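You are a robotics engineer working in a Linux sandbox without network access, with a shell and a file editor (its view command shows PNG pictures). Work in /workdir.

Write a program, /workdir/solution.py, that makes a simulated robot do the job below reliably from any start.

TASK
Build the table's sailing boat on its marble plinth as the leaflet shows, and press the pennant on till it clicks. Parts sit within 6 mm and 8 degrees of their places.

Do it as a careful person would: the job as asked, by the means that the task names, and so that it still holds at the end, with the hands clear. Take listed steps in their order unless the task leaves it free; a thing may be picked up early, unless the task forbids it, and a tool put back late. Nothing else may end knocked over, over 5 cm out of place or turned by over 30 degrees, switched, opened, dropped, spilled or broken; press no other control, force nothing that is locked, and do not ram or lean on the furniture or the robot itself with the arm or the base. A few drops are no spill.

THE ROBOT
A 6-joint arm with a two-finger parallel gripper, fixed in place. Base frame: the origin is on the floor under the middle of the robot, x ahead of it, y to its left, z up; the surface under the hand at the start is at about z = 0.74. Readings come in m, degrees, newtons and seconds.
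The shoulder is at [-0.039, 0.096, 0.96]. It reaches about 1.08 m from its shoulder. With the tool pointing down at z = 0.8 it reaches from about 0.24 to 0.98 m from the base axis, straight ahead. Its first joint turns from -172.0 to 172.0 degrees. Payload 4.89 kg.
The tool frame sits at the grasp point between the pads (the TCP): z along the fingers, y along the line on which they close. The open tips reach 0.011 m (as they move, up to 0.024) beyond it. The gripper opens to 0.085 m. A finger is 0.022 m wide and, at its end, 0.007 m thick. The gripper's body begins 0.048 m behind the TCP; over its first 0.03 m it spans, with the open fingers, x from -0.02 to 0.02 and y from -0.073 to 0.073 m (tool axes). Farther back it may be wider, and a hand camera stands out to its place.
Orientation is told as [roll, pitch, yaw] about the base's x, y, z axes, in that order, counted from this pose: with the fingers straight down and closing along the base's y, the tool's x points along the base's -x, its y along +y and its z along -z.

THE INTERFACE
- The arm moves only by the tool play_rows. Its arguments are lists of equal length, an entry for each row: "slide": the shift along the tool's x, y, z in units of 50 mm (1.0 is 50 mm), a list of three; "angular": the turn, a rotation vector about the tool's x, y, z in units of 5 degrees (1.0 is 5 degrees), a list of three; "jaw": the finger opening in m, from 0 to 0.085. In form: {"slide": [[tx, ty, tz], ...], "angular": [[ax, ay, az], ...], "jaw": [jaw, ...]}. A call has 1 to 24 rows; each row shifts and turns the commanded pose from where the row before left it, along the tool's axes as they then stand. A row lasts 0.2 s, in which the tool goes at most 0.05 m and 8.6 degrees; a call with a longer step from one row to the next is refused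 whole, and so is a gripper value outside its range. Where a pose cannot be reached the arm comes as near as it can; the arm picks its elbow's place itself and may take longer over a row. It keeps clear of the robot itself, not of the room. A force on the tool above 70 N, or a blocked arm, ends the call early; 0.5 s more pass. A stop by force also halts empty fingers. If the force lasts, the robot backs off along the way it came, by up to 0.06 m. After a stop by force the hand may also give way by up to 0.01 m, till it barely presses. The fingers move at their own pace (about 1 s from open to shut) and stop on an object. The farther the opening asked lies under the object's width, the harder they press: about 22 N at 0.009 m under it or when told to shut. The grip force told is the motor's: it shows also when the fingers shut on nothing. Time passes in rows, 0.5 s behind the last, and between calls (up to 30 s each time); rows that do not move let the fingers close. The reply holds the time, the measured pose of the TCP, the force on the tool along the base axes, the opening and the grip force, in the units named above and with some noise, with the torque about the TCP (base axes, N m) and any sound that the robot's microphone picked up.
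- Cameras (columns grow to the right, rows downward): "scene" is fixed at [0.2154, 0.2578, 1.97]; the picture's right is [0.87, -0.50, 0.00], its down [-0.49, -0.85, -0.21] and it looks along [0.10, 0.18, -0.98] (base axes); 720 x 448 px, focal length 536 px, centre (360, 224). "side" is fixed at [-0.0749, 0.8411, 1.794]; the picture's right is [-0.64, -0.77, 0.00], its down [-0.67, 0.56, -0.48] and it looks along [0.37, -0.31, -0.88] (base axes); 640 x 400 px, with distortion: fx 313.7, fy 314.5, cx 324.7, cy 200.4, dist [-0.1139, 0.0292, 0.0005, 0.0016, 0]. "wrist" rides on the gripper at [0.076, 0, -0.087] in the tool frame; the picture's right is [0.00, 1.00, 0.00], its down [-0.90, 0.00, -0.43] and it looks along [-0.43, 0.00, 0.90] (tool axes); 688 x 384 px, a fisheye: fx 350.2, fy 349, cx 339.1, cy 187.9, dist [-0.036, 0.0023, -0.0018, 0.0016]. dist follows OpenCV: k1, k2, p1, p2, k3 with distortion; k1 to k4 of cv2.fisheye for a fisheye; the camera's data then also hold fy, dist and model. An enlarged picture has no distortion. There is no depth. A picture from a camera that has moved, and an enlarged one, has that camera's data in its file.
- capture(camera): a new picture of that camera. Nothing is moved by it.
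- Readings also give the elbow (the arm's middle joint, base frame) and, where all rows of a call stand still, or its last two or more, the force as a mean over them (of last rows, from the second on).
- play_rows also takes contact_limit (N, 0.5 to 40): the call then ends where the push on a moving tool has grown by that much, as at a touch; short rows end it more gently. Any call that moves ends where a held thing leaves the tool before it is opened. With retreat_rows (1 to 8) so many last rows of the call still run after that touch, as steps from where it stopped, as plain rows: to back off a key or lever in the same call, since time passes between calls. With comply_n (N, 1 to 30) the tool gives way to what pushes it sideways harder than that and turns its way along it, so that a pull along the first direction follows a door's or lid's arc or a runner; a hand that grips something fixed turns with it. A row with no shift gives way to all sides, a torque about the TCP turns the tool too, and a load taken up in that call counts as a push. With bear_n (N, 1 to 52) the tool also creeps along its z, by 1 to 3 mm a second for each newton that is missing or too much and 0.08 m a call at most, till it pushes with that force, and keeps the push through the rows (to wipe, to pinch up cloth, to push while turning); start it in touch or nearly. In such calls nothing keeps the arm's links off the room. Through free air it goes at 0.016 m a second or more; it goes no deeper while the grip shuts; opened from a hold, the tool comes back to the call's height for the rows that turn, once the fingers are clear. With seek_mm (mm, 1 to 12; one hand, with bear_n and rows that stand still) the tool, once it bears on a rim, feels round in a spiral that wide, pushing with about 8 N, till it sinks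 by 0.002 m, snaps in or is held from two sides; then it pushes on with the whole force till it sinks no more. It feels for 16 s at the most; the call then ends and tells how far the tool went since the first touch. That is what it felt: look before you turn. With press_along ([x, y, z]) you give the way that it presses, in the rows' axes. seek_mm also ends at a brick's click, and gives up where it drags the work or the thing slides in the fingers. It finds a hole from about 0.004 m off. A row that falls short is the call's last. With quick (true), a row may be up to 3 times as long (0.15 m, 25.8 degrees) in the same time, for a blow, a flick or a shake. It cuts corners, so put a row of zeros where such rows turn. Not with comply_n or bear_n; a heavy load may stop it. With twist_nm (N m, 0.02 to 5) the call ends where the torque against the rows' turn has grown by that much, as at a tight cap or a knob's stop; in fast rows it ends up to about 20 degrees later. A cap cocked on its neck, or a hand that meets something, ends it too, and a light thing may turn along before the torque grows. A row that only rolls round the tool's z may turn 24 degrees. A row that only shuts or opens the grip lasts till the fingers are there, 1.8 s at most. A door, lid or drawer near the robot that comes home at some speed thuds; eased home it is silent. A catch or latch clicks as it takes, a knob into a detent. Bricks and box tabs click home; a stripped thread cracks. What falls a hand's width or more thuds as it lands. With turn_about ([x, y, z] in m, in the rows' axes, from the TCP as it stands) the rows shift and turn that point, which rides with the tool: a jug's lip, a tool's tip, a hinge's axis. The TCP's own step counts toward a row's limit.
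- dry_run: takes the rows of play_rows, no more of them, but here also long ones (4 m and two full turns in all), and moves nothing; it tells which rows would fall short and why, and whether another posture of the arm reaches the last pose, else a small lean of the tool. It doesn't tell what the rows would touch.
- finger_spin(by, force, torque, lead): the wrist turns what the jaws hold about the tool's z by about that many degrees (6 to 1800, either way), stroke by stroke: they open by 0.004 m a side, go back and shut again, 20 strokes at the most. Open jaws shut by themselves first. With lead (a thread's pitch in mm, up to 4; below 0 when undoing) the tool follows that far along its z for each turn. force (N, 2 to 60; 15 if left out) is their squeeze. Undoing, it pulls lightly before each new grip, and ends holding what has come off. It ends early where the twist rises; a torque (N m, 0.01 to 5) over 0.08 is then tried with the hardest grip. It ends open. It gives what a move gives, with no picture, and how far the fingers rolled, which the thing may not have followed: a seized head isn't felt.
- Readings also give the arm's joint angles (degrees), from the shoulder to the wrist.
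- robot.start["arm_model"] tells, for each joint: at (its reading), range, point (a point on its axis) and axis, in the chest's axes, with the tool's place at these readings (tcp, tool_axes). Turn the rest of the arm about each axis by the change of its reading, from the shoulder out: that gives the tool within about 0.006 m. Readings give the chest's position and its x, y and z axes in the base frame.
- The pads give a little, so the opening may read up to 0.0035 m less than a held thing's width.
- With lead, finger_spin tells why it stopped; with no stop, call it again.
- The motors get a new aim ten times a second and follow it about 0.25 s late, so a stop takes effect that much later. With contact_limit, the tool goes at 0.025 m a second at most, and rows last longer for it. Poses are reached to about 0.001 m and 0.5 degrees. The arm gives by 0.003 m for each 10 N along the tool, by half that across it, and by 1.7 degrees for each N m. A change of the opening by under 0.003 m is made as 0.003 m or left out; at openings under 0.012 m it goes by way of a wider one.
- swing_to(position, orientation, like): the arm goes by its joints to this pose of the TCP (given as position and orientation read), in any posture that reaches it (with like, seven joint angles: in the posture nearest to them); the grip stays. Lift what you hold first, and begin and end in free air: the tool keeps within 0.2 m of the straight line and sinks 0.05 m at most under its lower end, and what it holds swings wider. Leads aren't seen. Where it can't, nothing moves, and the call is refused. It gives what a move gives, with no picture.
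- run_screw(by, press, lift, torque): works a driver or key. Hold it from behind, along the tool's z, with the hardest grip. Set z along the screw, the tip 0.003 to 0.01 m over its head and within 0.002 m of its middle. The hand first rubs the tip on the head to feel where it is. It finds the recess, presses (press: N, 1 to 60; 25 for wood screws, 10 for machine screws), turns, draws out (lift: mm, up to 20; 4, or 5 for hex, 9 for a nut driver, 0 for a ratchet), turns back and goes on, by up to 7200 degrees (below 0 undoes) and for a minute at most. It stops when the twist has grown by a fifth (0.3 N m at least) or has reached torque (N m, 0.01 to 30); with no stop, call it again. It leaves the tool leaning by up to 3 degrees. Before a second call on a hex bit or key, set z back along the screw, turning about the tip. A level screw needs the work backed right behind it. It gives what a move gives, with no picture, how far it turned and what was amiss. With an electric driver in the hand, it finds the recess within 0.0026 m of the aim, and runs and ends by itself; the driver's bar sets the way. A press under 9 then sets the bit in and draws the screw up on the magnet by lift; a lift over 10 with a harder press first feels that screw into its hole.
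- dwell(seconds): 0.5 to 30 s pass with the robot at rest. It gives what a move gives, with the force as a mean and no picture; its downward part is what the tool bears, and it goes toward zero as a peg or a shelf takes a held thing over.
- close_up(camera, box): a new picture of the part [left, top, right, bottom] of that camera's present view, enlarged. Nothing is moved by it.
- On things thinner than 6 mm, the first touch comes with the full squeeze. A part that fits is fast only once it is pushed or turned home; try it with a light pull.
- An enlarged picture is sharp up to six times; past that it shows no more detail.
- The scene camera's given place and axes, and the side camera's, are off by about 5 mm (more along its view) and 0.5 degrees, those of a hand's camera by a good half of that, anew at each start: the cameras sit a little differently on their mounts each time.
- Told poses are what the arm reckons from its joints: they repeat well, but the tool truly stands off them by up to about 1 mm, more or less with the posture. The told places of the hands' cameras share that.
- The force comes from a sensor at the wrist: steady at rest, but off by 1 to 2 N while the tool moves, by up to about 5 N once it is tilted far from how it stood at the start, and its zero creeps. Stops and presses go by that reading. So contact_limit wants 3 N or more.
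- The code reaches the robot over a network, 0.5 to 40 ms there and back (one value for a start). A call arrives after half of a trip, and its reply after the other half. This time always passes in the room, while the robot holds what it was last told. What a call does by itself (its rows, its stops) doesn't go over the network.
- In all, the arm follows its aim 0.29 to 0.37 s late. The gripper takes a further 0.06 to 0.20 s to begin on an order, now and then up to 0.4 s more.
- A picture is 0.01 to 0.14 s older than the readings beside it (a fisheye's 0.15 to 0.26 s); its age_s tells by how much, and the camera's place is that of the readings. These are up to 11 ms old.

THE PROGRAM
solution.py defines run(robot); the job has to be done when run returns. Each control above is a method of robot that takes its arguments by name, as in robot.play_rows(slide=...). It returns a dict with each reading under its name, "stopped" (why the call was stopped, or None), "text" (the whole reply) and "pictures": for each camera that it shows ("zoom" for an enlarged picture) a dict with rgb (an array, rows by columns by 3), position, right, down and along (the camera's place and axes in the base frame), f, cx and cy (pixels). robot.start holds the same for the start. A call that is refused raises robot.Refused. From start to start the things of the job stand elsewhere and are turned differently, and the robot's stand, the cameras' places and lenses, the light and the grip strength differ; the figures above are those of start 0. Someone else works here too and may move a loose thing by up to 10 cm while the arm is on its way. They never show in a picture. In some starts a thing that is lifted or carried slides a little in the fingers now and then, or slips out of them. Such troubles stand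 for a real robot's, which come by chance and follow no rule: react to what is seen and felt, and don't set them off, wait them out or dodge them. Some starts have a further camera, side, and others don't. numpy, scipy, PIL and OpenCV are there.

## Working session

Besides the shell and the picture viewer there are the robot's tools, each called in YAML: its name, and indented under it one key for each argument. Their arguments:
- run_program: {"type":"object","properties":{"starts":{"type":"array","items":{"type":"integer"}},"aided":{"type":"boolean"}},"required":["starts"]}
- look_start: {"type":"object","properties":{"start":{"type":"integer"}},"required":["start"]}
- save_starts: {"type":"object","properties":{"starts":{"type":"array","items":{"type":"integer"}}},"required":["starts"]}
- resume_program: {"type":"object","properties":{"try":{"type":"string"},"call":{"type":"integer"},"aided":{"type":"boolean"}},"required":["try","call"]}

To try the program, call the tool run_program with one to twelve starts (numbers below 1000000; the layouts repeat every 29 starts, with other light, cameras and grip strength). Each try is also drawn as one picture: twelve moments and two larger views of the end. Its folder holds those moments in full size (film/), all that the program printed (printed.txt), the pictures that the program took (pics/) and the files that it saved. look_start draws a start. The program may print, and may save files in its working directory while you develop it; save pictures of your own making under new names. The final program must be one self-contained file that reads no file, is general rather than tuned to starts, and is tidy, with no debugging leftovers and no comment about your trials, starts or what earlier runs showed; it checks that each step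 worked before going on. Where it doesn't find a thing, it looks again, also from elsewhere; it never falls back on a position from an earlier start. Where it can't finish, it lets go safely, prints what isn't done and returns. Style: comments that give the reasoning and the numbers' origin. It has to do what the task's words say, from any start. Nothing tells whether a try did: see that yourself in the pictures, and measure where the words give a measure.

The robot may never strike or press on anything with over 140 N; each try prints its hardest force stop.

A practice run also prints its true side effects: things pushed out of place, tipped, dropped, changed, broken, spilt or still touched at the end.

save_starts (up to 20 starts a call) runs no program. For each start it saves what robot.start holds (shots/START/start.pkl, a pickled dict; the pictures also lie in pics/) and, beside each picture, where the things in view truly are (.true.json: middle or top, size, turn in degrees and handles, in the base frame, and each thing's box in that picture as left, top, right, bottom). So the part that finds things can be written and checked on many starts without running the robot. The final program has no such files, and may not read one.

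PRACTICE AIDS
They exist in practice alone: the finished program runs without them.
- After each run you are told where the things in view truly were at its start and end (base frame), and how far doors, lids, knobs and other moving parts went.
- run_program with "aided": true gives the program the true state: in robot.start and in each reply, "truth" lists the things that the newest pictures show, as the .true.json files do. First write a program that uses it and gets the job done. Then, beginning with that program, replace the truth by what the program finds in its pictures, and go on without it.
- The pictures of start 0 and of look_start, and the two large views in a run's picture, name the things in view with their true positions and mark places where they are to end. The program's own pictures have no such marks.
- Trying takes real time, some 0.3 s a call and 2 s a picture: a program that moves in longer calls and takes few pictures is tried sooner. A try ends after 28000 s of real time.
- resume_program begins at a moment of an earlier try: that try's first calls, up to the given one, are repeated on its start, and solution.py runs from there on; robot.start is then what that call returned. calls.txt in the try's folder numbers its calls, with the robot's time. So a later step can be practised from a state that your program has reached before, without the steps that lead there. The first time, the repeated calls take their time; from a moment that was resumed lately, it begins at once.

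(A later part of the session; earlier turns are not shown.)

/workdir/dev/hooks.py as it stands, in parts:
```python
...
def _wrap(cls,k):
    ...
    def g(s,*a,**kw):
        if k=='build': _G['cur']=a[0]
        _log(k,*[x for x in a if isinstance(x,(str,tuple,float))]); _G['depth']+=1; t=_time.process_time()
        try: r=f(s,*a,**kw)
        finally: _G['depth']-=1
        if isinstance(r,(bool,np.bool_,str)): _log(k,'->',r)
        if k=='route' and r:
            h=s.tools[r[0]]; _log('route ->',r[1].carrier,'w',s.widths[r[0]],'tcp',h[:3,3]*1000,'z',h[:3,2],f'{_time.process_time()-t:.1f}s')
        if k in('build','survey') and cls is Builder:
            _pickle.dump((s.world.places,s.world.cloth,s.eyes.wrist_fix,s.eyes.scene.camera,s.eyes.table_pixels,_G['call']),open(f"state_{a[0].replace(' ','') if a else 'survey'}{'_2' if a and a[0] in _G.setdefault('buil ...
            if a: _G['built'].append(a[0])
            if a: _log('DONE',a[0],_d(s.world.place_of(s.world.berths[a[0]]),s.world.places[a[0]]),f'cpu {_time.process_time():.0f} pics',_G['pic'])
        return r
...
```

```bash
cd /workdir; cut -c1-200 runs/050_start146/log.txt | grep -av "presence"
```

```text
[567     0] build hull
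[567     0] DONE hull [ 0.32  0.79 -0.35] [-0.21 -0.04  0.32] cpu 1 pics 0
[567     0] build cabin
[567     0] DONE cabin [0.32 0.04 0.15] [0.2  0.2  0.11] cpu 1 pics 0
[567     0] build lifebuoy
[567     0] DONE lifebuoy [ 0.54 -0.91  1.17] [0.15 0.12 0.36] cpu 1 pics 0
[567     0] build wheel
[567     0] DONE wheel [ 0.37 -0.41  0.94] [ 0.4  -1.95 -0.2 ] cpu 1 pics 0
[567     0] build rudder
[567     0] DONE rudder [-1.67 -0.75  0.19] [-0.02 -2.07  0.27] cpu 1 pics 0
[567     0] build mizzen
[567     0] DONE mizzen [-0.65 -0.76  0.22] [ 0.45 -2.26  0.2 ] cpu 1 pics 0
[567     0] build jib
[567     0] DONE jib [-0.58 -0.31  0.35] [-0.18 -1.92  0.07] cpu 1 pics 0
[567     0] build main sail
[567     0]  refresh
[568     0]  measure cabin
[572   951]   fit#1 cabin q=0.05 d=0.94 moved [-0.06 -0.1   0.16] [ 0.37 -0.51 -0.56] err [-4.36 -7.4   0.3 ]
[572   951]   fit#2 cabin q=0.08 d=0.94 moved [-0.14 -0.06 -0.04] [ 0.04 -0.32  0.13] err [-4.52 -7.49  5.18]
[572   951]   fit#3 cabin q=0.03 d=0.94 moved [-0.17 -0.23 -0.14] [ 0.23 -0.08  0.33] err [-4.72 -7.7  10.18]
[572   951]   fit#4 cabin q=0.05 d=0.92 moved [0.03 0.05 0.04] [0.02 0.32 0.08] err [-4.23 -7.59 -4.49]
[572   951]   fit#5 cabin q=0.04 d=0.94 moved [-0.07 -0.28 -0.06] [0.46 0.42 1.37] err [-4.93 -8.2  16.46]
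[572   951]  measure -> False
[572   951]  relocate cabin
[572   951]   measure cabin 0.008
[578   959]    fit#6 cabin q=0.04 d=0.95 moved [-0.11 -0.04 -0.58] [-0.26 -0.34  0.46] err [-4.55 -7.55 -0.38]
[578   959]    fit#7 cabin q=0.05 d=0.96 moved [-0.29 -0.13  0.46] [ 0.12 -0.95  0.07] err [-4.75 -7.35  5.43]
[578   959]    fit#8 cabin q=0.03 d=0.96 moved [-0.41  0.11 -0.58] [-0.37 -1.28 -0.85] err [-4.39 -6.74  9.24]
[578   959]    fit#9 cabin q=0.04 d=0.94 moved [0.37 0.05 0.8 ] [0.45 0.11 0.18] err [-4.09 -7.89 -3.81]
[578   959]    fit#10 cabin q=0.04 d=0.96 moved [ 0.01 -0.34  0.35] [0.79 0.59 1.54] err [-4.98 -8.42 16.92]
[578   959]   measure -> False
[578   959]   measure plinth 0.008
[585   972]    fit#11 plinth q=0.58 d=0.40 moved [-0.31 -0.17 -0.01] [ 0.    0.01 -0.02] err [-1.98  0.49  0.45]
[585   972]   measure -> True
[585   972]   identify cabin
[588   977]    fit#12 cabin q=0.95 d=0.01 moved [-0.82 -1.36  0.05] [-0.15  0.09 -4.19] err [-0.67  1.48  0.22]
[588   977]    fit#13 cabin q=0.87 d=0.22 moved [-0.79  1.31 -0.05] [-0.15 -0.09  4.19] err [-0.67  1.48  0.22]
[588   977]    fit#14 cabin q=0.83 d=0.30 moved [ 0.71 -2.02  0.15] [ 0.17 -0.11 -4.2 ] err [-0.67  1.49  0.24]
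[588   977]    fit#15 cabin q=0.78 d=0.29 moved [ 0.67  2.07 -0.14] [0.17 0.11 4.2 ] err [-0.67  1.49  0.24]
[588   977]    fit#16 cabin q=0.14 d=0.85 moved [ 1.68 -0.03 -0.32] [-0.22 -1.13  0.06] err [-5.3   8.34  8.12]
[588   977]    fit#17 cabin q=0.95 d=0.01 moved [-0.  0.  0.] [-0.  0. -0.] err [-0.67  1.48  0.22]
[588   977]    fit#18 cabin q=0.87 d=0.22 moved [ 0. -0. -0.] [-0. -0.  0.] err [-0.67  1.48  0.22]
[588   977]    fit#19 cabin q=0.78 d=0.29 moved [-0. -0. -0.] [ 0. -0.  0.] err [-0.67  1.48  0.22]
[588   977]    fit#20 cabin q=0.83 d=0.30 moved [-0.  0.  0.] [ 0.  0. -0.] err [-0.67  1.48  0.22]
[588   977]   identify -> True
[588   977]  build jib
[588   977]   refresh
[589   977]   pick jib
[589   977]    route
[589   977]    route -> fittings block w 0.008 tcp [ 2.25  0.   34.78] z [-0.17  0.   -0.98] 0.4s
[594   991]    fit#21 jib q=0.85 d=0.17 moved [0.17 0.07 0.14] [ 0.23  1.04 -0.09] err [0.1  0.17 0.61]
[594   991]    grasp 0.008
[596   994]     . 8 5 [586.7 340.1 863.2] F [-0.2, 0.1, 0.1] w 0.0207 
[597   996]     . 7 5 [585.5 341.6 851.1] F [-0.3, 0.0, 0.2] w 0.0207 
[603  1002]     feel [-0.45 -0.27  0.54] [585.8 342.6 851.3] 0.0207
[606  1006]    feel [-0.14  0.4  -0.28] [585.5 342.3 859.3] 0.008
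[608  1009]    feel [-0.22 -0.1  -0.28] [585.5 342.5 892.9] 0.008
[608  1009]   take_aim 0.35
[611  1012]    fit#22 jib q=0.42 d=0.54 moved [0.07 0.24 0.02] [ 0.21 -0.07  1.11] err [ 14.5  -24.01  43.95]
[611  1012]    fit#23 jib q=0.42 d=0.54 moved [0.07 0.24 0.02] [ 0.21 -0.07  1.11] err [ 14.5  -24.01  43.95]
[611  1012]   take_aim -> False
[611  1012]   study
[615  1019]    fit#24 jib q=0.10 d=0.94 moved [ 0.28  0.3  -1.67] [0.33 0.45 0.7 ] err [ 22.92 -38.39  25.74]
[615  1019]    fit#25 jib q=0.10 d=0.94 moved [ 0.28  0.3  -1.68] [0.33 0.46 0.7 ] err [ 22.92 -38.4   25.75]
[615  1019]    fit#26 jib q=0.08 d=0.94 moved [ 0.03  0.35 -0.35] [ 0.06 -0.06  0.87] err [ 18.21 -34.52  22.  ]
[615  1019]    fit#27 jib q=0.18 d=0.94 moved [-0.06  0.56 -1.35] [ 0.07  2.58 -4.56] err [ 26.39 -33.17  22.44]
[615  1019]    fit#28 jib q=0.22 d=0.81 moved [0.43 0.41 0.1 ] [0.31 2.23 1.  ] err [ 18.06 -46.63  25.69]
[615  1019]    fit#29 jib q=0.07 d=0.90 moved [-0.31  0.16  0.21] [ 0.38 -0.27  1.48] err [ 25.48 -43.59  29.2 ]
[615  1019]    fit#30 jib q=0.10 d=0.84 moved [0.13 0.28 1.16] [ 0.09 -1.57  0.99] err [ 20.44 -39.54  24.76]
[615  1019]    fit#31 jib q=0.18 d=0.94 moved [ 3.4   0.56 -1.43] [ 0.4  -5.33 -4.57] err [ 26.14 -33.22  22.33]
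[615  1019]    fit#32 jib q=0.22 d=0.81 moved [ 2.68  0.43 -0.05] [ 0.19 -4.99  1.74] err [ 18.04 -46.45  25.98]
[615  1019]    fit#33 jib q=0.09 d=0.95 moved [-1.12  0.28  0.11] [0.51 1.71 1.33] err [ 22.98 -32.96  24.83]
[615  1019]    fit#34 jib q=0.07 d=0.95 moved [0.21 0.26 0.52] [0.19 0.5  2.29] err [ 16.76 -29.45  20.91]
[615  1019]    fit#35 jib q=0.06 d=0.95 moved [0.15 0.33 1.07] [0.08 1.55 0.21] err [ 25.71 -26.17  23.03]
[615  1019]    fit#36 jib q=0.18 d=0.95 moved [2.43 0.49 0.68] [ 0.38 -3.82  1.05] err [ 15.45 -36.19  21.48]
[615  1019]    fit#37 jib q=0.06 d=0.91 moved [1.07 0.07 0.56] [ 0.05 -1.29  3.08] err [ 25.08 -51.61  31.97]
[615  1019]    fit#38 jib q=0.10 d=0.83 moved [ 0.64  0.29 -0.97] [-0.28 -1.32  3.5 ] err [ 18.48 -46.98  26.95]
[615  1019]    fit#39 jib q=0.22 d=0.87 moved [-0.11  0.06  0.15] [-0.45  0.77 -2.31] err [ 28.1  -45.33  27.92]
[615  1019]    fit#40 jib q=0.15 d=0.90 moved [0.3  0.34 0.91] [ 0.1  -0.    2.45] err [ 19.4  -58.37  30.41]
[615  1019]    fit#41 jib q=0.11 d=0.95 moved [-0.9   0.36 -0.09] [0.58 1.41 0.79] err [ 19.58 -26.12  20.86]
[615  1019]    fit#42 jib q=0.24 d=0.95 moved [ 2.01  0.77 -1.4 ] [ 0.66 -2.69 -4.58] err [ 12.02 -22.18  12.34]
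[615  1019]    fit#43 jib q=0.13 d=0.95 moved [0.16 0.73 0.68] [-0.03  0.61 -4.34] err [ 23.22 -19.05  16.54]
[615  1019]    fit#44 jib q=0.17 d=0.95 moved [-1.8   0.48  0.84] [0.46 4.61 0.68] err [ 15.32 -34.24  20.7 ]
[615  1019]    fit#45 jib q=0.05 d=0.88 moved [-0.95 -0.06 -0.1 ] [-0.14 -0.05  0.43] err [ 24.3  -62.66  33.07]
[615  1019]    fit#46 jib q=0.27 d=0.92 moved [ 0.88 -0.06  0.67] [ 0.43 -0.19 -3.74] err [ 18.02 -61.15  27.78]
[615  1019]    fit#47 jib q=0.03 d=0.94 moved [-0.29 -0.46  0.1 ] [-0.73 -0.39  1.42] err [ 25.74 -54.58  31.81]
[615  1019]    fit#48 jib q=0.18 d=0.81 moved [0.52 0.38 0.09] [ 0.02 -2.14  2.98] err [ 17.6  -66.92  32.19]
[615  1019]    fit#49 jib q=0.18 d=0.95 moved [-1.96  0.45 -1.26] [ 0.18  2.64 -0.12] err [ 13.09 -18.8   14.41]
[615  1019]    fit#50 jib q=0.27 d=0.94 moved [-2.32  0.77  1.8 ] [ 0.32  1.11 -4.49] err [  9.96 -13.47   8.65]
[615  1019]    fit#51 jib q=0.20 d=0.95 moved [-2.25  0.79 -0.65] [-0.03  1.31 -4.44] err [15.81 -9.71 10.07]
[615  1019]    fit#52 jib q=0.10 d=0.95 moved [-1.57  0.05  0.43] [0.03 1.44 0.98] err [  7.39 -23.07  13.69]
[615  1019]    fit#53 jib q=0.15 d=0.80 moved [ 2.3  -0.01  0.09] [-0.03 -5.17 -0.02] err [ 17.43 -76.9   33.54]
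[615  1019]    fit#54 jib q=0.07 d=0.88 moved [-0.24  0.   -0.72] [ 0.01 -0.43 -0.02] err [  9.68 -75.77  29.38]
[615  1019]    fit#55 jib q=0.03 d=0.91 moved [2.06 0.06 0.72] [ 0.09 -1.66 -0.17] err [ 16.7  -72.1   31.77]
[615  1019]    fit#56 jib q=0.36 d=0.77 moved [-3.27  0.17 -2.5 ] [ 1.05  5.66 -0.56] err [  6.14 -86.66  31.56]
[615  1019]    fit#57 jib q=0.24 d=0.83 moved [-0.93 -0.24 -0.05] [-0.94  0.63 -1.76] err [ -0.73 -10.06   3.51]
[615  1019]    fit#58 jib q=0.24 d=0.86 moved [-3.38  0.25  1.05] [-0.14  3.17 -3.03] err [-4.71 -5.46 -0.04]
[615  1019]    fit#59 jib q=0.26 d=0.74 moved [-3.02  0.24 -2.45] [-0.54  3.15 -2.5 ] err [ 0.57 -3.13  1.74]
[615  1019]    fit#60 jib q=0.21 d=0.89 moved [-1.87 -0.32  0.22] [-0.48  0.34 -2.33] err [ -7.59 -14.57   1.69]
[619  1032]    fit#61 jib q=0.18 d=0.89 moved [ 0.18 -0.53 -2.33] [-0.94  1.1   0.48] err [46.82 -1.22 23.11]
[619  1032]    fit#62 jib q=0.18 d=0.89 moved [ 0.16 -0.53 -2.34] [-0.94  1.1   0.48] err [46.81 -1.23 23.1 ]
[619  1032]    fit#63 jib q=0.16 d=0.91 moved [-0.36 -0.53  4.03] [-0.94  1.17  0.77] err [44.77 -1.85 22.09]
[619  1032]    fit#64 jib q=0.21 d=0.92 moved [-0.47  0.01 -0.74] [1.12 1.13 1.55] err [42.23 -8.79 20.42]
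[619  1032]    fit#65 jib q=0.18 d=0.84 moved [-0.65 -0.61  0.84] [-0.73  1.18 -0.7 ] err [50.06  4.67 23.38]
[619  1032]    fit#66 jib q=0.05 d=0.89 moved [-0.06 -0.28 -0.46] [-0.71 -0.5   0.81] err [52.22 -1.33 25.65]
[619  1032]    fit#67 jib q=0.10 d=0.85 moved [ 2.35 -0.54  0.7 ] [-0.97 -2.52  1.14] err [46.51  2.29 21.53]
[619  1032]    fit#68 jib q=0.14 d=0.92 moved [ 2.91  0.12 -0.63] [ 0.25 -6.83  0.75] err [41.68 -8.38 21.63]
[619  1032]    fit#69 jib q=0.19 d=0.85 moved [ 1.36 -0.59  0.99] [-0.64 -6.73 -1.02] err [49.57  3.82 23.53]
[619  1032]    fit#70 jib q=0.11 d=0.92 moved [-0.27 -0.56  0.71] [-0.83  0.98 -0.01] err [42.4  -4.88 22.02]
[619  1032]    fit#71 jib q=0.12 d=0.95 moved [ 1.46 -0.56 -1.76] [-0.33 -2.78  3.22] err [33.37 -0.5  13.62]
[619  1032]    fit#72 jib q=0.12 d=0.92 moved [-0.67 -0.18  0.98] [0.95 1.78 1.33] err [ 37.82 -11.18  18.99]
[619  1032]    fit#73 jib q=0.13 d=0.93 moved [ 0.17 -0.61  1.09] [-0.74 -0.08 -0.58] err [43.49  3.03 20.49]
[619  1032]    fit#74 jib q=0.06 d=0.93 moved [ 0.18  0.26 -0.09] [ 0.72 -0.2   0.79] err [60.2   2.53 27.49]
[619  1032]    fit#75 jib q=0.11 d=0.85 moved [ 1.79 -0.49 -0.71] [-0.82 -1.89  1.86] err [52.78  6.34 23.  ]
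[619  1032]    fit#76 jib q=0.03 d=0.91 moved [-0.11  0.48  0.2 ] [ 0.68 -0.01  0.39] err [54.06 -3.22 26.55]
[619  1032]    fit#77 jib q=0.12 d=0.94 moved [ 0.2  -0.44 -0.17] [-1.27  0.08 -0.4 ] err [61.19 11.53 27.75]
[619  1032]    fit#78 jib q=0.14 d=0.94 moved [-0.01 -0.56  1.34] [-0.77 -0.76  0.26] err [33.63 -6.27 17.74]
[619  1032]    fit#79 jib q=0.16 d=0.95 moved [ 0.68 -0.64 -1.54] [-0.35 -2.18  1.93] err [26.07 -0.76 10.73]
[619  1032]    fit#80 jib q=0.15 d=0.90 moved [ 0.76 -0.58 -0.76] [ 0.08 -1.93  2.54] err [ 26.84 -10.55  13.09]
[619  1032]    fit#81 jib q=0.13 d=0.92 moved [-1.19 -0.61  0.35] [-0.73  0.57 -0.73] err [35.2   2.45 16.54]
[619  1032]    fit#82 jib q=0.00 d=0.94 moved [-0.12 -0.01  0.  ] [-0.03  0.16  0.04] err [68.69 10.1  30.68]
[619  1032]    fit#83 jib q=0.14 d=0.92 moved [0.14 0.45 0.06] [ 0.7  -0.13  1.77] err [63.11 13.24 25.59]
[619  1032]    fit#84 jib q=0.05 d=0.94 moved [-2.8  -0.55  0.52] [-0.61  1.36  2.98] err [63.81  2.68 28.72]
[619  1032]    fit#85 jib q=0.00 d=0.95 moved [ 0.21 -0.01  0.01] [-0.01 -0.04 -0.05] err [70.33 18.46 29.15]
[619  1032]    fit#86 jib q=0.27 d=0.94 moved [-5.85 -0.68 -0.89] [ 0.21  1.11 -2.01] err [19.76 -4.67 10.25]
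[619  1032]    fit#87 jib q=0.23 d=0.92 moved [-1.83 -0.69 -2.41] [-0.37 -0.2  -0.17] err [15.66  1.59  6.05]
[619  1032]    fit#88 jib q=0.19 d=0.93 moved [-1.09 -0.66 -0.78] [-0.22  0.02  0.61] err [16.94 -8.86  9.05]
[619  1032]    fit#89 jib q=0.19 d=0.90 moved [-2.69 -0.55 -0.92] [ 0.4  -0.4  -1.68] err [22.74  4.78  8.83]
[619  1032]    fit#90 jib q=0.04 d=0.89 moved [1.   0.03 0.02] [ 0.08 -1.4  -0.06] err [78.47 25.2  31.3 ]
[619  1032]    fit#91 jib q=0.04 d=0.90 moved [-1.66 -0.18 -0.1 ] [-0.43  1.24  0.61] err [73.51 29.12 27.68]
[619  1032]    fit#92 jib q=0.05 d=0.90 moved [ 4.11  0.22 -0.53] [ 0.37 -3.59 -0.4 ] err [70.53 19.79 28.91]
[619  1032]    fit#93 jib q=0.02 d=0.92 moved [ 1.34 -0.13  0.55] [-1.1  -0.72  1.55] err [80.66 34.73 29.99]
[619  1032]    fit#94 jib q=0.24 d=0.80 moved [-6.28 -0.44  0.09] [ 0.05  3.2  -2.73] err [6.85 3.85 2.13]
[619  1032]    fit#95 jib q=0.38 d=0.72 moved [-7.02 -0.5   2.65] [-0.32  3.76 -2.26] err [ 0.31  4.61 -1.28]
[619  1032]    fit#96 jib q=0.33 d=0.82 moved [-6.7  -0.46 -1.19] [-0.29  3.27 -2.3 ] err [ 0.43 -0.55  0.29]
[619  1032]    fit#97 jib q=0.26 d=0.94 moved [-7.15 -0.41 -1.  ] [ 0.18  4.97 -2.84] err [ 9.59 12.37  0.97]
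[623  1044]    fit#98 jib q=0.20 d=0.94 moved [-0.18  0.2  -2.36] [ 1.31 -0.97  1.47] err [ 25.07 -36.03  26.53]
[623  1044]    fit#99 jib q=0.20 d=0.94 moved [-0.18  0.2  -2.36] [ 1.31 -0.97  1.47] err [ 25.07 -36.03  26.53]
[623  1044]    fit#100 jib q=0.16 d=0.93 moved [-1.4   0.43  0.93] [1.35 2.4  1.69] err [ 22.33 -36.16  25.08]
[623  1044]    fit#101 jib q=0.19 d=0.95 moved [ 0.93  0.48 -0.82] [ 1.58 -0.99  1.17] err [ 27.76 -29.28  25.67]
[623  1044]    fit#102 jib q=0.13 d=0.91 moved [-0.06 -0.13  1.1 ] [-0.44 -0.96  0.54] err [ 22.51 -43.22  25.1 ]
[623  1044]    fit#103 jib q=0.19 d=0.86 moved [-0.68  0.36 -1.17] [ 1.61 -0.12  1.65] err [ 27.35 -42.77  29.95]
[623  1044]    fit#104 jib q=0.19 d=0.83 moved [-0.43  0.59 -0.52] [ 1.42 -0.73  1.85] err [ 21.93 -39.2   25.81]
[623  1044]    fit#105 jib q=0.15 d=0.94 moved [-0.66  0.74 -2.24] [ 1.78 -2.84  1.26] err [ 28.69 -31.16  26.71]
[623  1044]    fit#106 jib q=0.09 d=0.83 moved [ 0.66 -0.16 -1.63] [-0.53 -2.82  0.92] err [ 21.27 -46.86  25.75]
[623  1044]    fit#107 jib q=0.14 d=0.95 moved [-0.7   0.06  0.29] [1.06 1.02 0.01] err [ 26.14 -32.83  25.11]
[623  1044]    fit#108 jib q=0.17 d=0.94 moved [ 0.82  0.04 -1.06] [ 0.66 -0.74  1.86] err [ 18.05 -28.64  20.44]
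[623  1044]    fit#109 jib q=0.13 d=0.95 moved [0.03 0.32 0.74] [1.49 1.76 0.93] err [ 27.94 -26.02  24.71]
[623  1044]    fit#110 jib q=0.08 d=0.94 moved [-0.58 -0.13 -0.11] [ 0.15 -0.63 -0.69] err [ 19.71 -37.02  21.84]
[623  1044]    fit#111 jib q=0.01 d=0.94 moved [-0.43 -0.14 -0.96] [-0.45 -0.27  1.22] err [ 28.59 -51.18  30.89]
[623  1044]    fit#112 jib q=0.22 d=0.85 moved [ 1.11 -0.12 -1.88] [ 0.22 -1.74  4.41] err [ 20.37 -46.28  28.06]
[623  1044]    fit#113 jib q=0.23 d=0.90 moved [ 0.41  0.01 -0.37] [ 1.05 -0.73  2.77] err [ 29.36 -42.9   31.37]
[623  1044]    fit#114 jib q=0.14 d=0.93 moved [-0.15 -0.03  0.1 ] [-0.42  0.56  1.6 ] err [ 22.58 -58.51  30.2 ]
[623  1044]    fit#115 jib q=0.20 d=0.92 moved [-0.53 -0.19 -0.8 ] [ 0.78 -1.03  0.83] err [ 20.95 -24.13  20.36]
[623  1044]    fit#116 jib q=0.20 d=0.93 moved [ 0.81 -0.04 -0.96] [ 0.48 -1.2   1.23] err [ 14.73 -21.89  16.29]
[623  1044]    fit#117 jib q=0.19 d=0.93 moved [ 1.2  -0.07 -1.06] [ 0.76 -1.47  0.93] err [ 22.2  -17.19  18.8 ]
[623  1044]    fit#118 jib q=0.17 d=0.92 moved [-0.45  0.25 -0.18] [ 1.16 -0.36  0.42] err [ 15.59 -30.57  19.32]
[623  1044]    fit#119 jib q=0.04 d=0.92 moved [-2.07  0.03 -1.38] [ 0.09  0.7  -0.21] err [ 27.51 -61.98  33.19]
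[623  1044]    fit#120 jib q=0.11 d=0.90 moved [-1.3   0.01 -1.23] [-0.43  0.15  3.75] err [ 20.64 -58.23  30.34]
[623  1044]    fit#121 jib q=0.24 d=0.93 moved [-1.15  0.04 -0.1 ] [1.03 0.76 3.32] err [ 27.95 -54.67  34.4 ]
[623  1044]    fit#122 jib q=0.01 d=0.95 moved [ 0.3  -0.13  0.03] [-0.27 -0.15 -0.08] err [ 20.71 -69.3   31.82]
[623  1044]    fit#123 jib q=0.22 d=0.93 moved [-1.65 -0.1  -0.64] [ 0.66  0.06 -0.05] err [ 14.98 -16.79  14.43]
[623  1044]    fit#124 jib q=0.25 d=0.91 moved [-0.86 -0.16 -0.37] [ 0.1  -1.21  0.53] err [  8.67 -12.99   9.88]
[623  1044]    fit#125 jib q=0.23 d=0.92 moved [-0.7  -0.11 -0.08] [ 0.5  -1.04  0.09] err [16.75 -8.41 12.7 ]
[623  1044]    fit#126 jib q=0.18 d=0.92 moved [-0.89  0.13  0.34] [ 0.82  0.39 -0.19] err [  9.93 -23.18  13.67]
[623  1044]    fit#127 jib q=0.12 d=0.89 moved [ 2.28  0.26 -2.51] [ 0.67 -4.52 -0.68] err [ 19.82 -75.18  33.43]
[623  1044]    fit#128 jib q=0.07 d=0.90 moved [-1.11  0.08 -0.6 ] [ 0.22 -2.14 -0.21] err [ 15.25 -74.43  30.9 ]
[623  1044]    fit#129 jib q=0.02 d=0.93 moved [ 1.16  0.14 -0.04] [ 0.23 -0.91 -0.34] err [ 20.12 -71.89  32.44]
[623  1044]    fit#130 jib q=0.01 d=0.93 moved [-1.89 -0.03 -0.16] [-0.14  1.4   0.18] err [ 12.8  -86.49  33.2 ]
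[623  1044]    fit#131 jib q=0.24 d=0.87 moved [-2.66  0.15 -0.65] [ 0.39  0.68 -1.55] err [ 0.74 -9.36  3.66]
[623  1044]    fit#132 jib q=0.35 d=0.74 moved [-7.83 -0.03  2.93] [-0.35  3.83 -0.42] err [-2.2  -1.56 -0.17]
[623  1044]    fit#133 jib q=0.37 d=0.84 moved [-9.71 -0.04 -3.03] [-0.29  4.23 -0.47] err [0.38 0.84 0.45]
[623  1044]    fit#134 jib q=0.32 d=0.91 moved [-6.62  0.08 -2.69] [-0.01  4.4  -0.8 ] err [ -5.79 -15.22   2.21]
[623  1044]   study -> False
[623  1044]   lay_down
[625  1057]    . 24 3.5 [169.3 479.8 837.8] F [-0.7, 0.1, 1.4] w 0.008 stopped in row 24: the force on the tool changed by as much as was asked; the commanded pose now lies on the row's line, as far a
[627  1061]    identify jib
[630  1065]     fit#135 jib q=0.81 d=0.11 moved [ 4.4   1.1  -1.58] [ 0.61 -1.75  0.04] err [-1.52 -0.6  -0.03]
[630  1065]     fit#136 jib q=0.33 d=0.85 moved [0.51 0.05 1.01] [ 0.12  2.16 -0.01] err [ 5.32 16.47  0.36]
[630  1065]     fit#137 jib q=0.38 d=0.94 moved [0.66 0.7  2.37] [ 1.03 -1.6  -0.79] err [-24.64  21.31   0.37]
[630  1065]     fit#138 jib q=0.18 d=0.89 moved [ 0.39  0.02 -0.06] [ 0.    0.41 -0.02] err [-8.86 30.78  0.34]
[630  1065]     fit#139 jib q=0.12 d=0.86 moved [-1.54 -0.23 -2.81] [-0.19  2.54 -0.27] err [-8.52 10.64  0.27]
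[630  1065]    identify -> True
Not done, as 'NoneType' object has no attribute 'carrier'. Not in place: cabin, jib, main sail, pennant.
[631  1068] end cpu 28.401575016 pics 17
```

```bash
cd /workdir/runs/050_start146; python - <<'E'
import cv2,numpy as np
a=[cv2.imread(f) for f in ('f021_jib.jpg','f022_jib.jpg')]
b=cv2.imread('f096_jib.jpg'); c=cv2.imread('f133_jib.jpg')
im=np.vstack([np.hstack(a),b,c]); cv2.imwrite('/tmp/m.png',cv2.resize(im,None,fx=.75,fy=.75,interpolation=cv2.INTER_AREA))
E
cd /workdir; sed -i "s/if a: _log('DONE'/if a and s.world.berths[a[0]]: _log('DONE'/" dev/hooks.py; grep -a "slid\|slip" runs/050_start146/printed.txt; sed -n 30,40p runs/050_start146/calls.txt
```

```text
30 76.5 s play_rows
31 77.6 s dwell
32 77.6 s close_up
33 84.6 s play_rows
34 85.5 s play_rows
35 86.5 s dwell
36 86.5 s close_up
37 92.6 s play_rows
38 93.7 s dwell
39 93.7 s close_up
40 98.1 s play_rowsTraceback (most recent call last):
  File "<stdin>", line 4, in <module>
    return _nx.concatenate(arrs, 0, dtype=dtype, casting=casting)
           ~~~~~~~~~~~~~~~^^^^^^^^^^^^^^^^^^^^^^^^^^^^^^^^^^^^^^^
ValueError: all the input array dimensions except for the concatenation axis must match exactly, but along dimension 1, the array at index 0 has size 1376 and the array at index 1 has size 1793
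```

View /tmp/m.png

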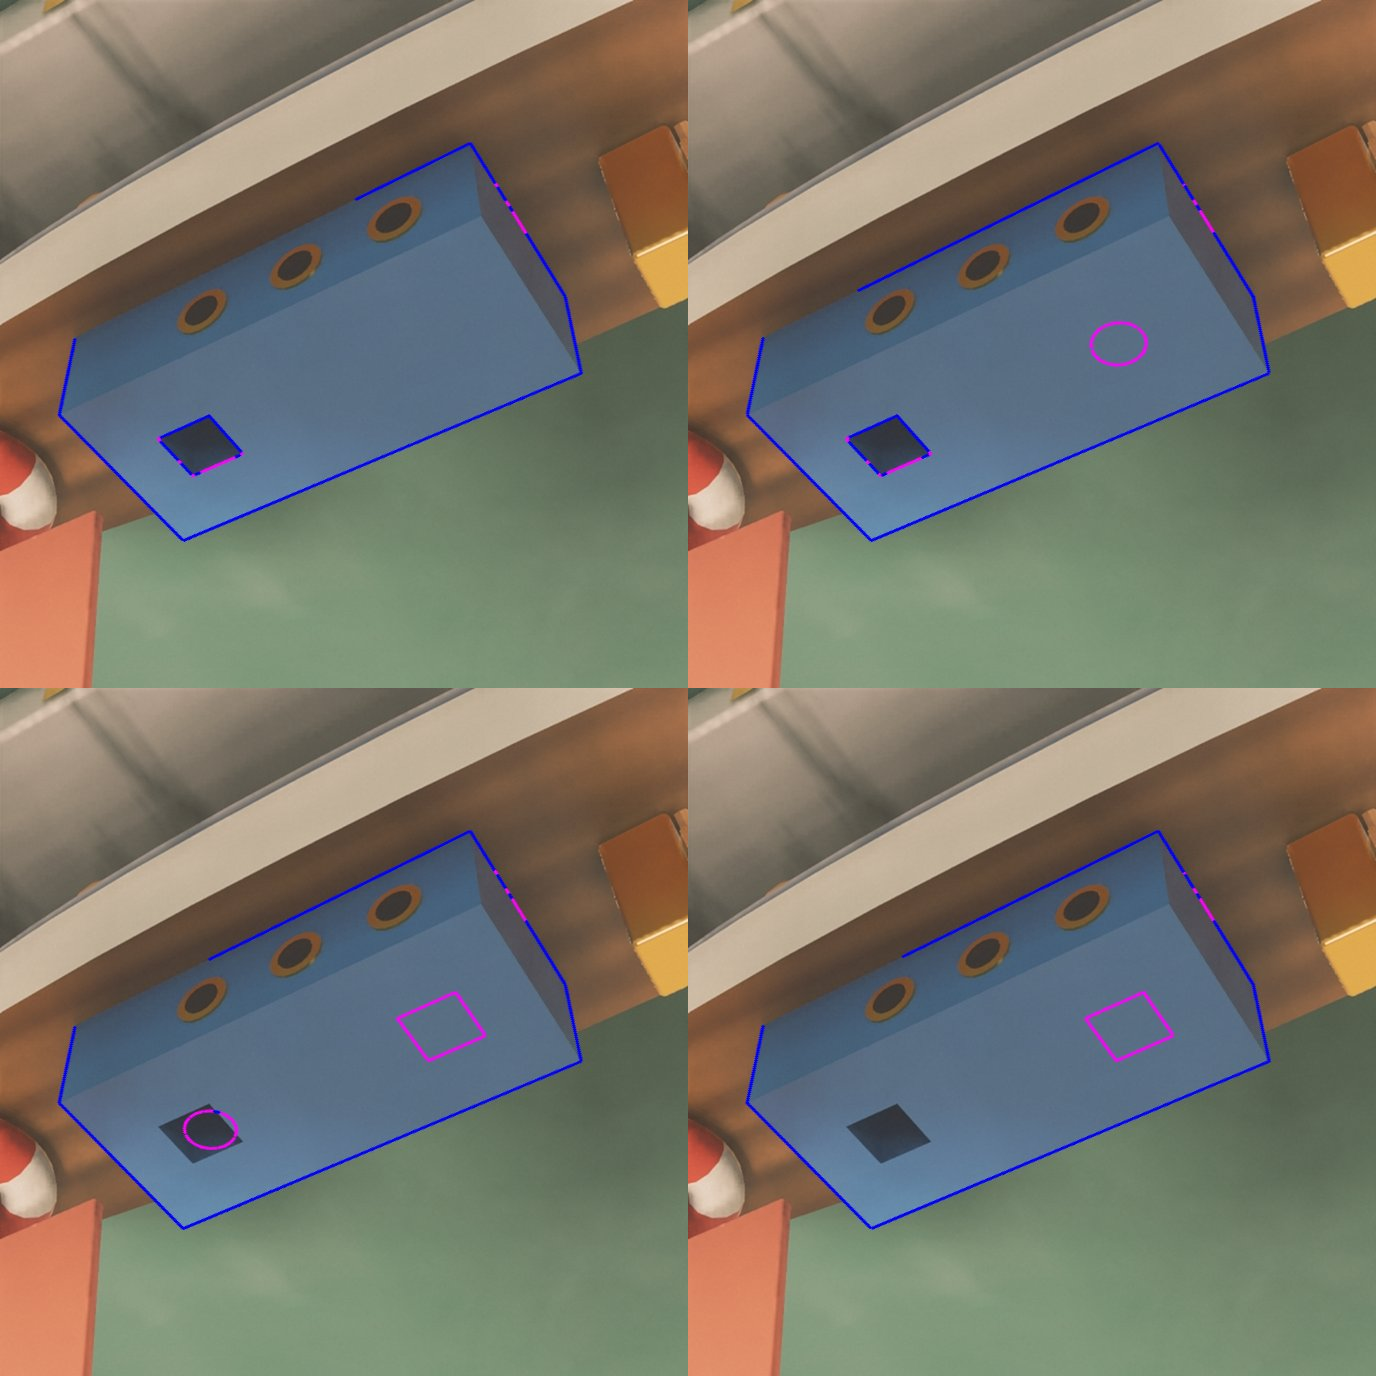

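```bash
cd /workdir; ls; wc -l src/*.py; awk 'length>100' src/*.py; cat build.sh; ./build.sh dev runs/049_start146/state_jib.pkl; tail -60 dev/hooks.py
```

```text
build.sh
corpus.pk
dev
lg.sh
log.txt
mont.py
pics
runs
shots
sm.sh
solution.py
src
src_016
src_bak_042
src_bak_049
start0
v
    27 src/00_head.py
    78 src/10_geometry.py
   144 src/20_shapes.py
   117 src/25_parts.py
    25 src/30_hand.py
    93 src/32_arm_model.py
   342 src/40_fit.py
   184 src/45_search.py
   164 src/50_room.py
   151 src/55_arm.py
   138 src/60_world.py
   365 src/65_holds.py
   207 src/70_eyes.py
   307 src/75_scout.py
   391 src/80_builder.py
  2733 total
#!/bin/bash
# build.sh            -> final solution.py
# build.sh dev [state.pkl] -> with logging hooks (and a resumed world)
cd /workdir
cat src/*.py > solution.py
if [ "$1" = dev ]; then
  cat dev/hooks.py >> solution.py
  echo "DROP = [$DROP]; LAY = [$LAY]" >> solution.py
  if [ -n "$2" ]; then python -c "import pickle,sys;b=open('$2','rb').read();print('RESUME =',b);print('resume at call',pickle.loads(b)[-1],file=sys.stderr)" >> solution.py; else echo "RESUME = None" >> solution.py; fi
fi
python -c "import solution"
        return r
    setattr(cls,k,g)
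for _c,_ks in ((Builder,'pick shove grasp study take_aim lower enter press_pennant release lay_down build survey'),(Scout,'relocate identify find measure refresh look_into_block calibrate_wrist'),(Planner,'route fallback')):
    for _k in _ks.split():
        if hasattr(_c,_k): _wrap(_c,_k)
_play=Arm.play
def _pl(s,poses,**kw):
    d=difference(s.aim,poses[0])
    if d[0]>.05 or d[1]>8.6: _log('LONG FIRST ROW',d,s.joints,s.aim[:3,3],poses[0][:3,3])
    r=_play(s,poses,**kw); d=difference(s.aim,s.tool)
    if d[0]>.002 or d[1]>1: _log('aim off',np.array(d)*(1000,1),s.joints)
    return r
Arm.play=_pl
_feel=Arm.feel
def _fl(s):
    r=_feel(s)
    if __import__('sys')._getframe(1).f_code.co_name!='rest': _log('feel',r,s.tool[:3,3]*1000,s.width)
    return r
Arm.feel=_fl
_presence=Evidence.presence
def _pres(s,shape,place,reach=1):
    r=_presence(s,shape,place,reach); _G.setdefault('pres',[]).append(f"{_name(shape)[:4]} {r[0]:.2f}/{r[1]:.1f}"); return r
Evidence.presence=_pres
_log0=_log
def _log(*a):
    if _G.get('pres'): _log0('presence',', '.join(_G.pop('pres')))
    _log0(*a)
_study=Builder.study
def _st(s):
    if s.arm.part in LAY: LAY.remove(s.arm.part); _log('TEST LAY'); return False
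    return _study(s)
Builder.study=_st
_aim=Builder.take_aim
def _ta(s,d): return _aim(s,d) and s.arm.part not in LAY
Builder.take_aim=_ta
_go=Arm.go
def _g(s,room,target,opening=OPEN):
    if s.part in DROP:
        rng=_G.setdefault('rng',np.random.default_rng(int(abs(s.tool[0,3])*1e4)+len(DROP)))
        if rng.random()<.65:
            DROP.remove(s.part); rows=room.path(s.joints,joints_for(target),s.width,s.load)
            s.play(rows[:int(len(rows)*rng.random())+1]); _log('TEST DROP',s.part,s.tool[:3,3]*1000)
            s.grip(min(OPEN,s.width+.02)); s.grip(0); s.rest(); s.check_held()
    return _go(s,room,target,opening)
Arm.go=_g
_run=run
def run(robot):
    if RESUME:
        places,cloth,wf,sc,tp,_G['call']=_pickle.loads(RESUME)
        def survey(s):
            s.world.cloth,s.eyes.wrist_fix,s.eyes.scene.camera,s.eyes.table_pixels=cloth,wf,sc,tp
            s.scout.bow=places['plinth'][:3,0]
            for n in ['leaflet','plinth',*SPARE_X,*STEPS]:
                if n in places: s.world.set(n,places[n])
        Builder.survey=survey
        for c in ('wrist','scene'):
            if c not in robot.start.get('pictures',{}): robot.start.setdefault('pictures',{})[c]=robot.capture(camera=c)['pictures'][c]; _G['call']+=1
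    try: _run(_Robot(robot))
    except Exception: print(_tb.format_exc())
    _log('end cpu',_time.process_time(),'pics',_G['pic'])resume at call 565
```

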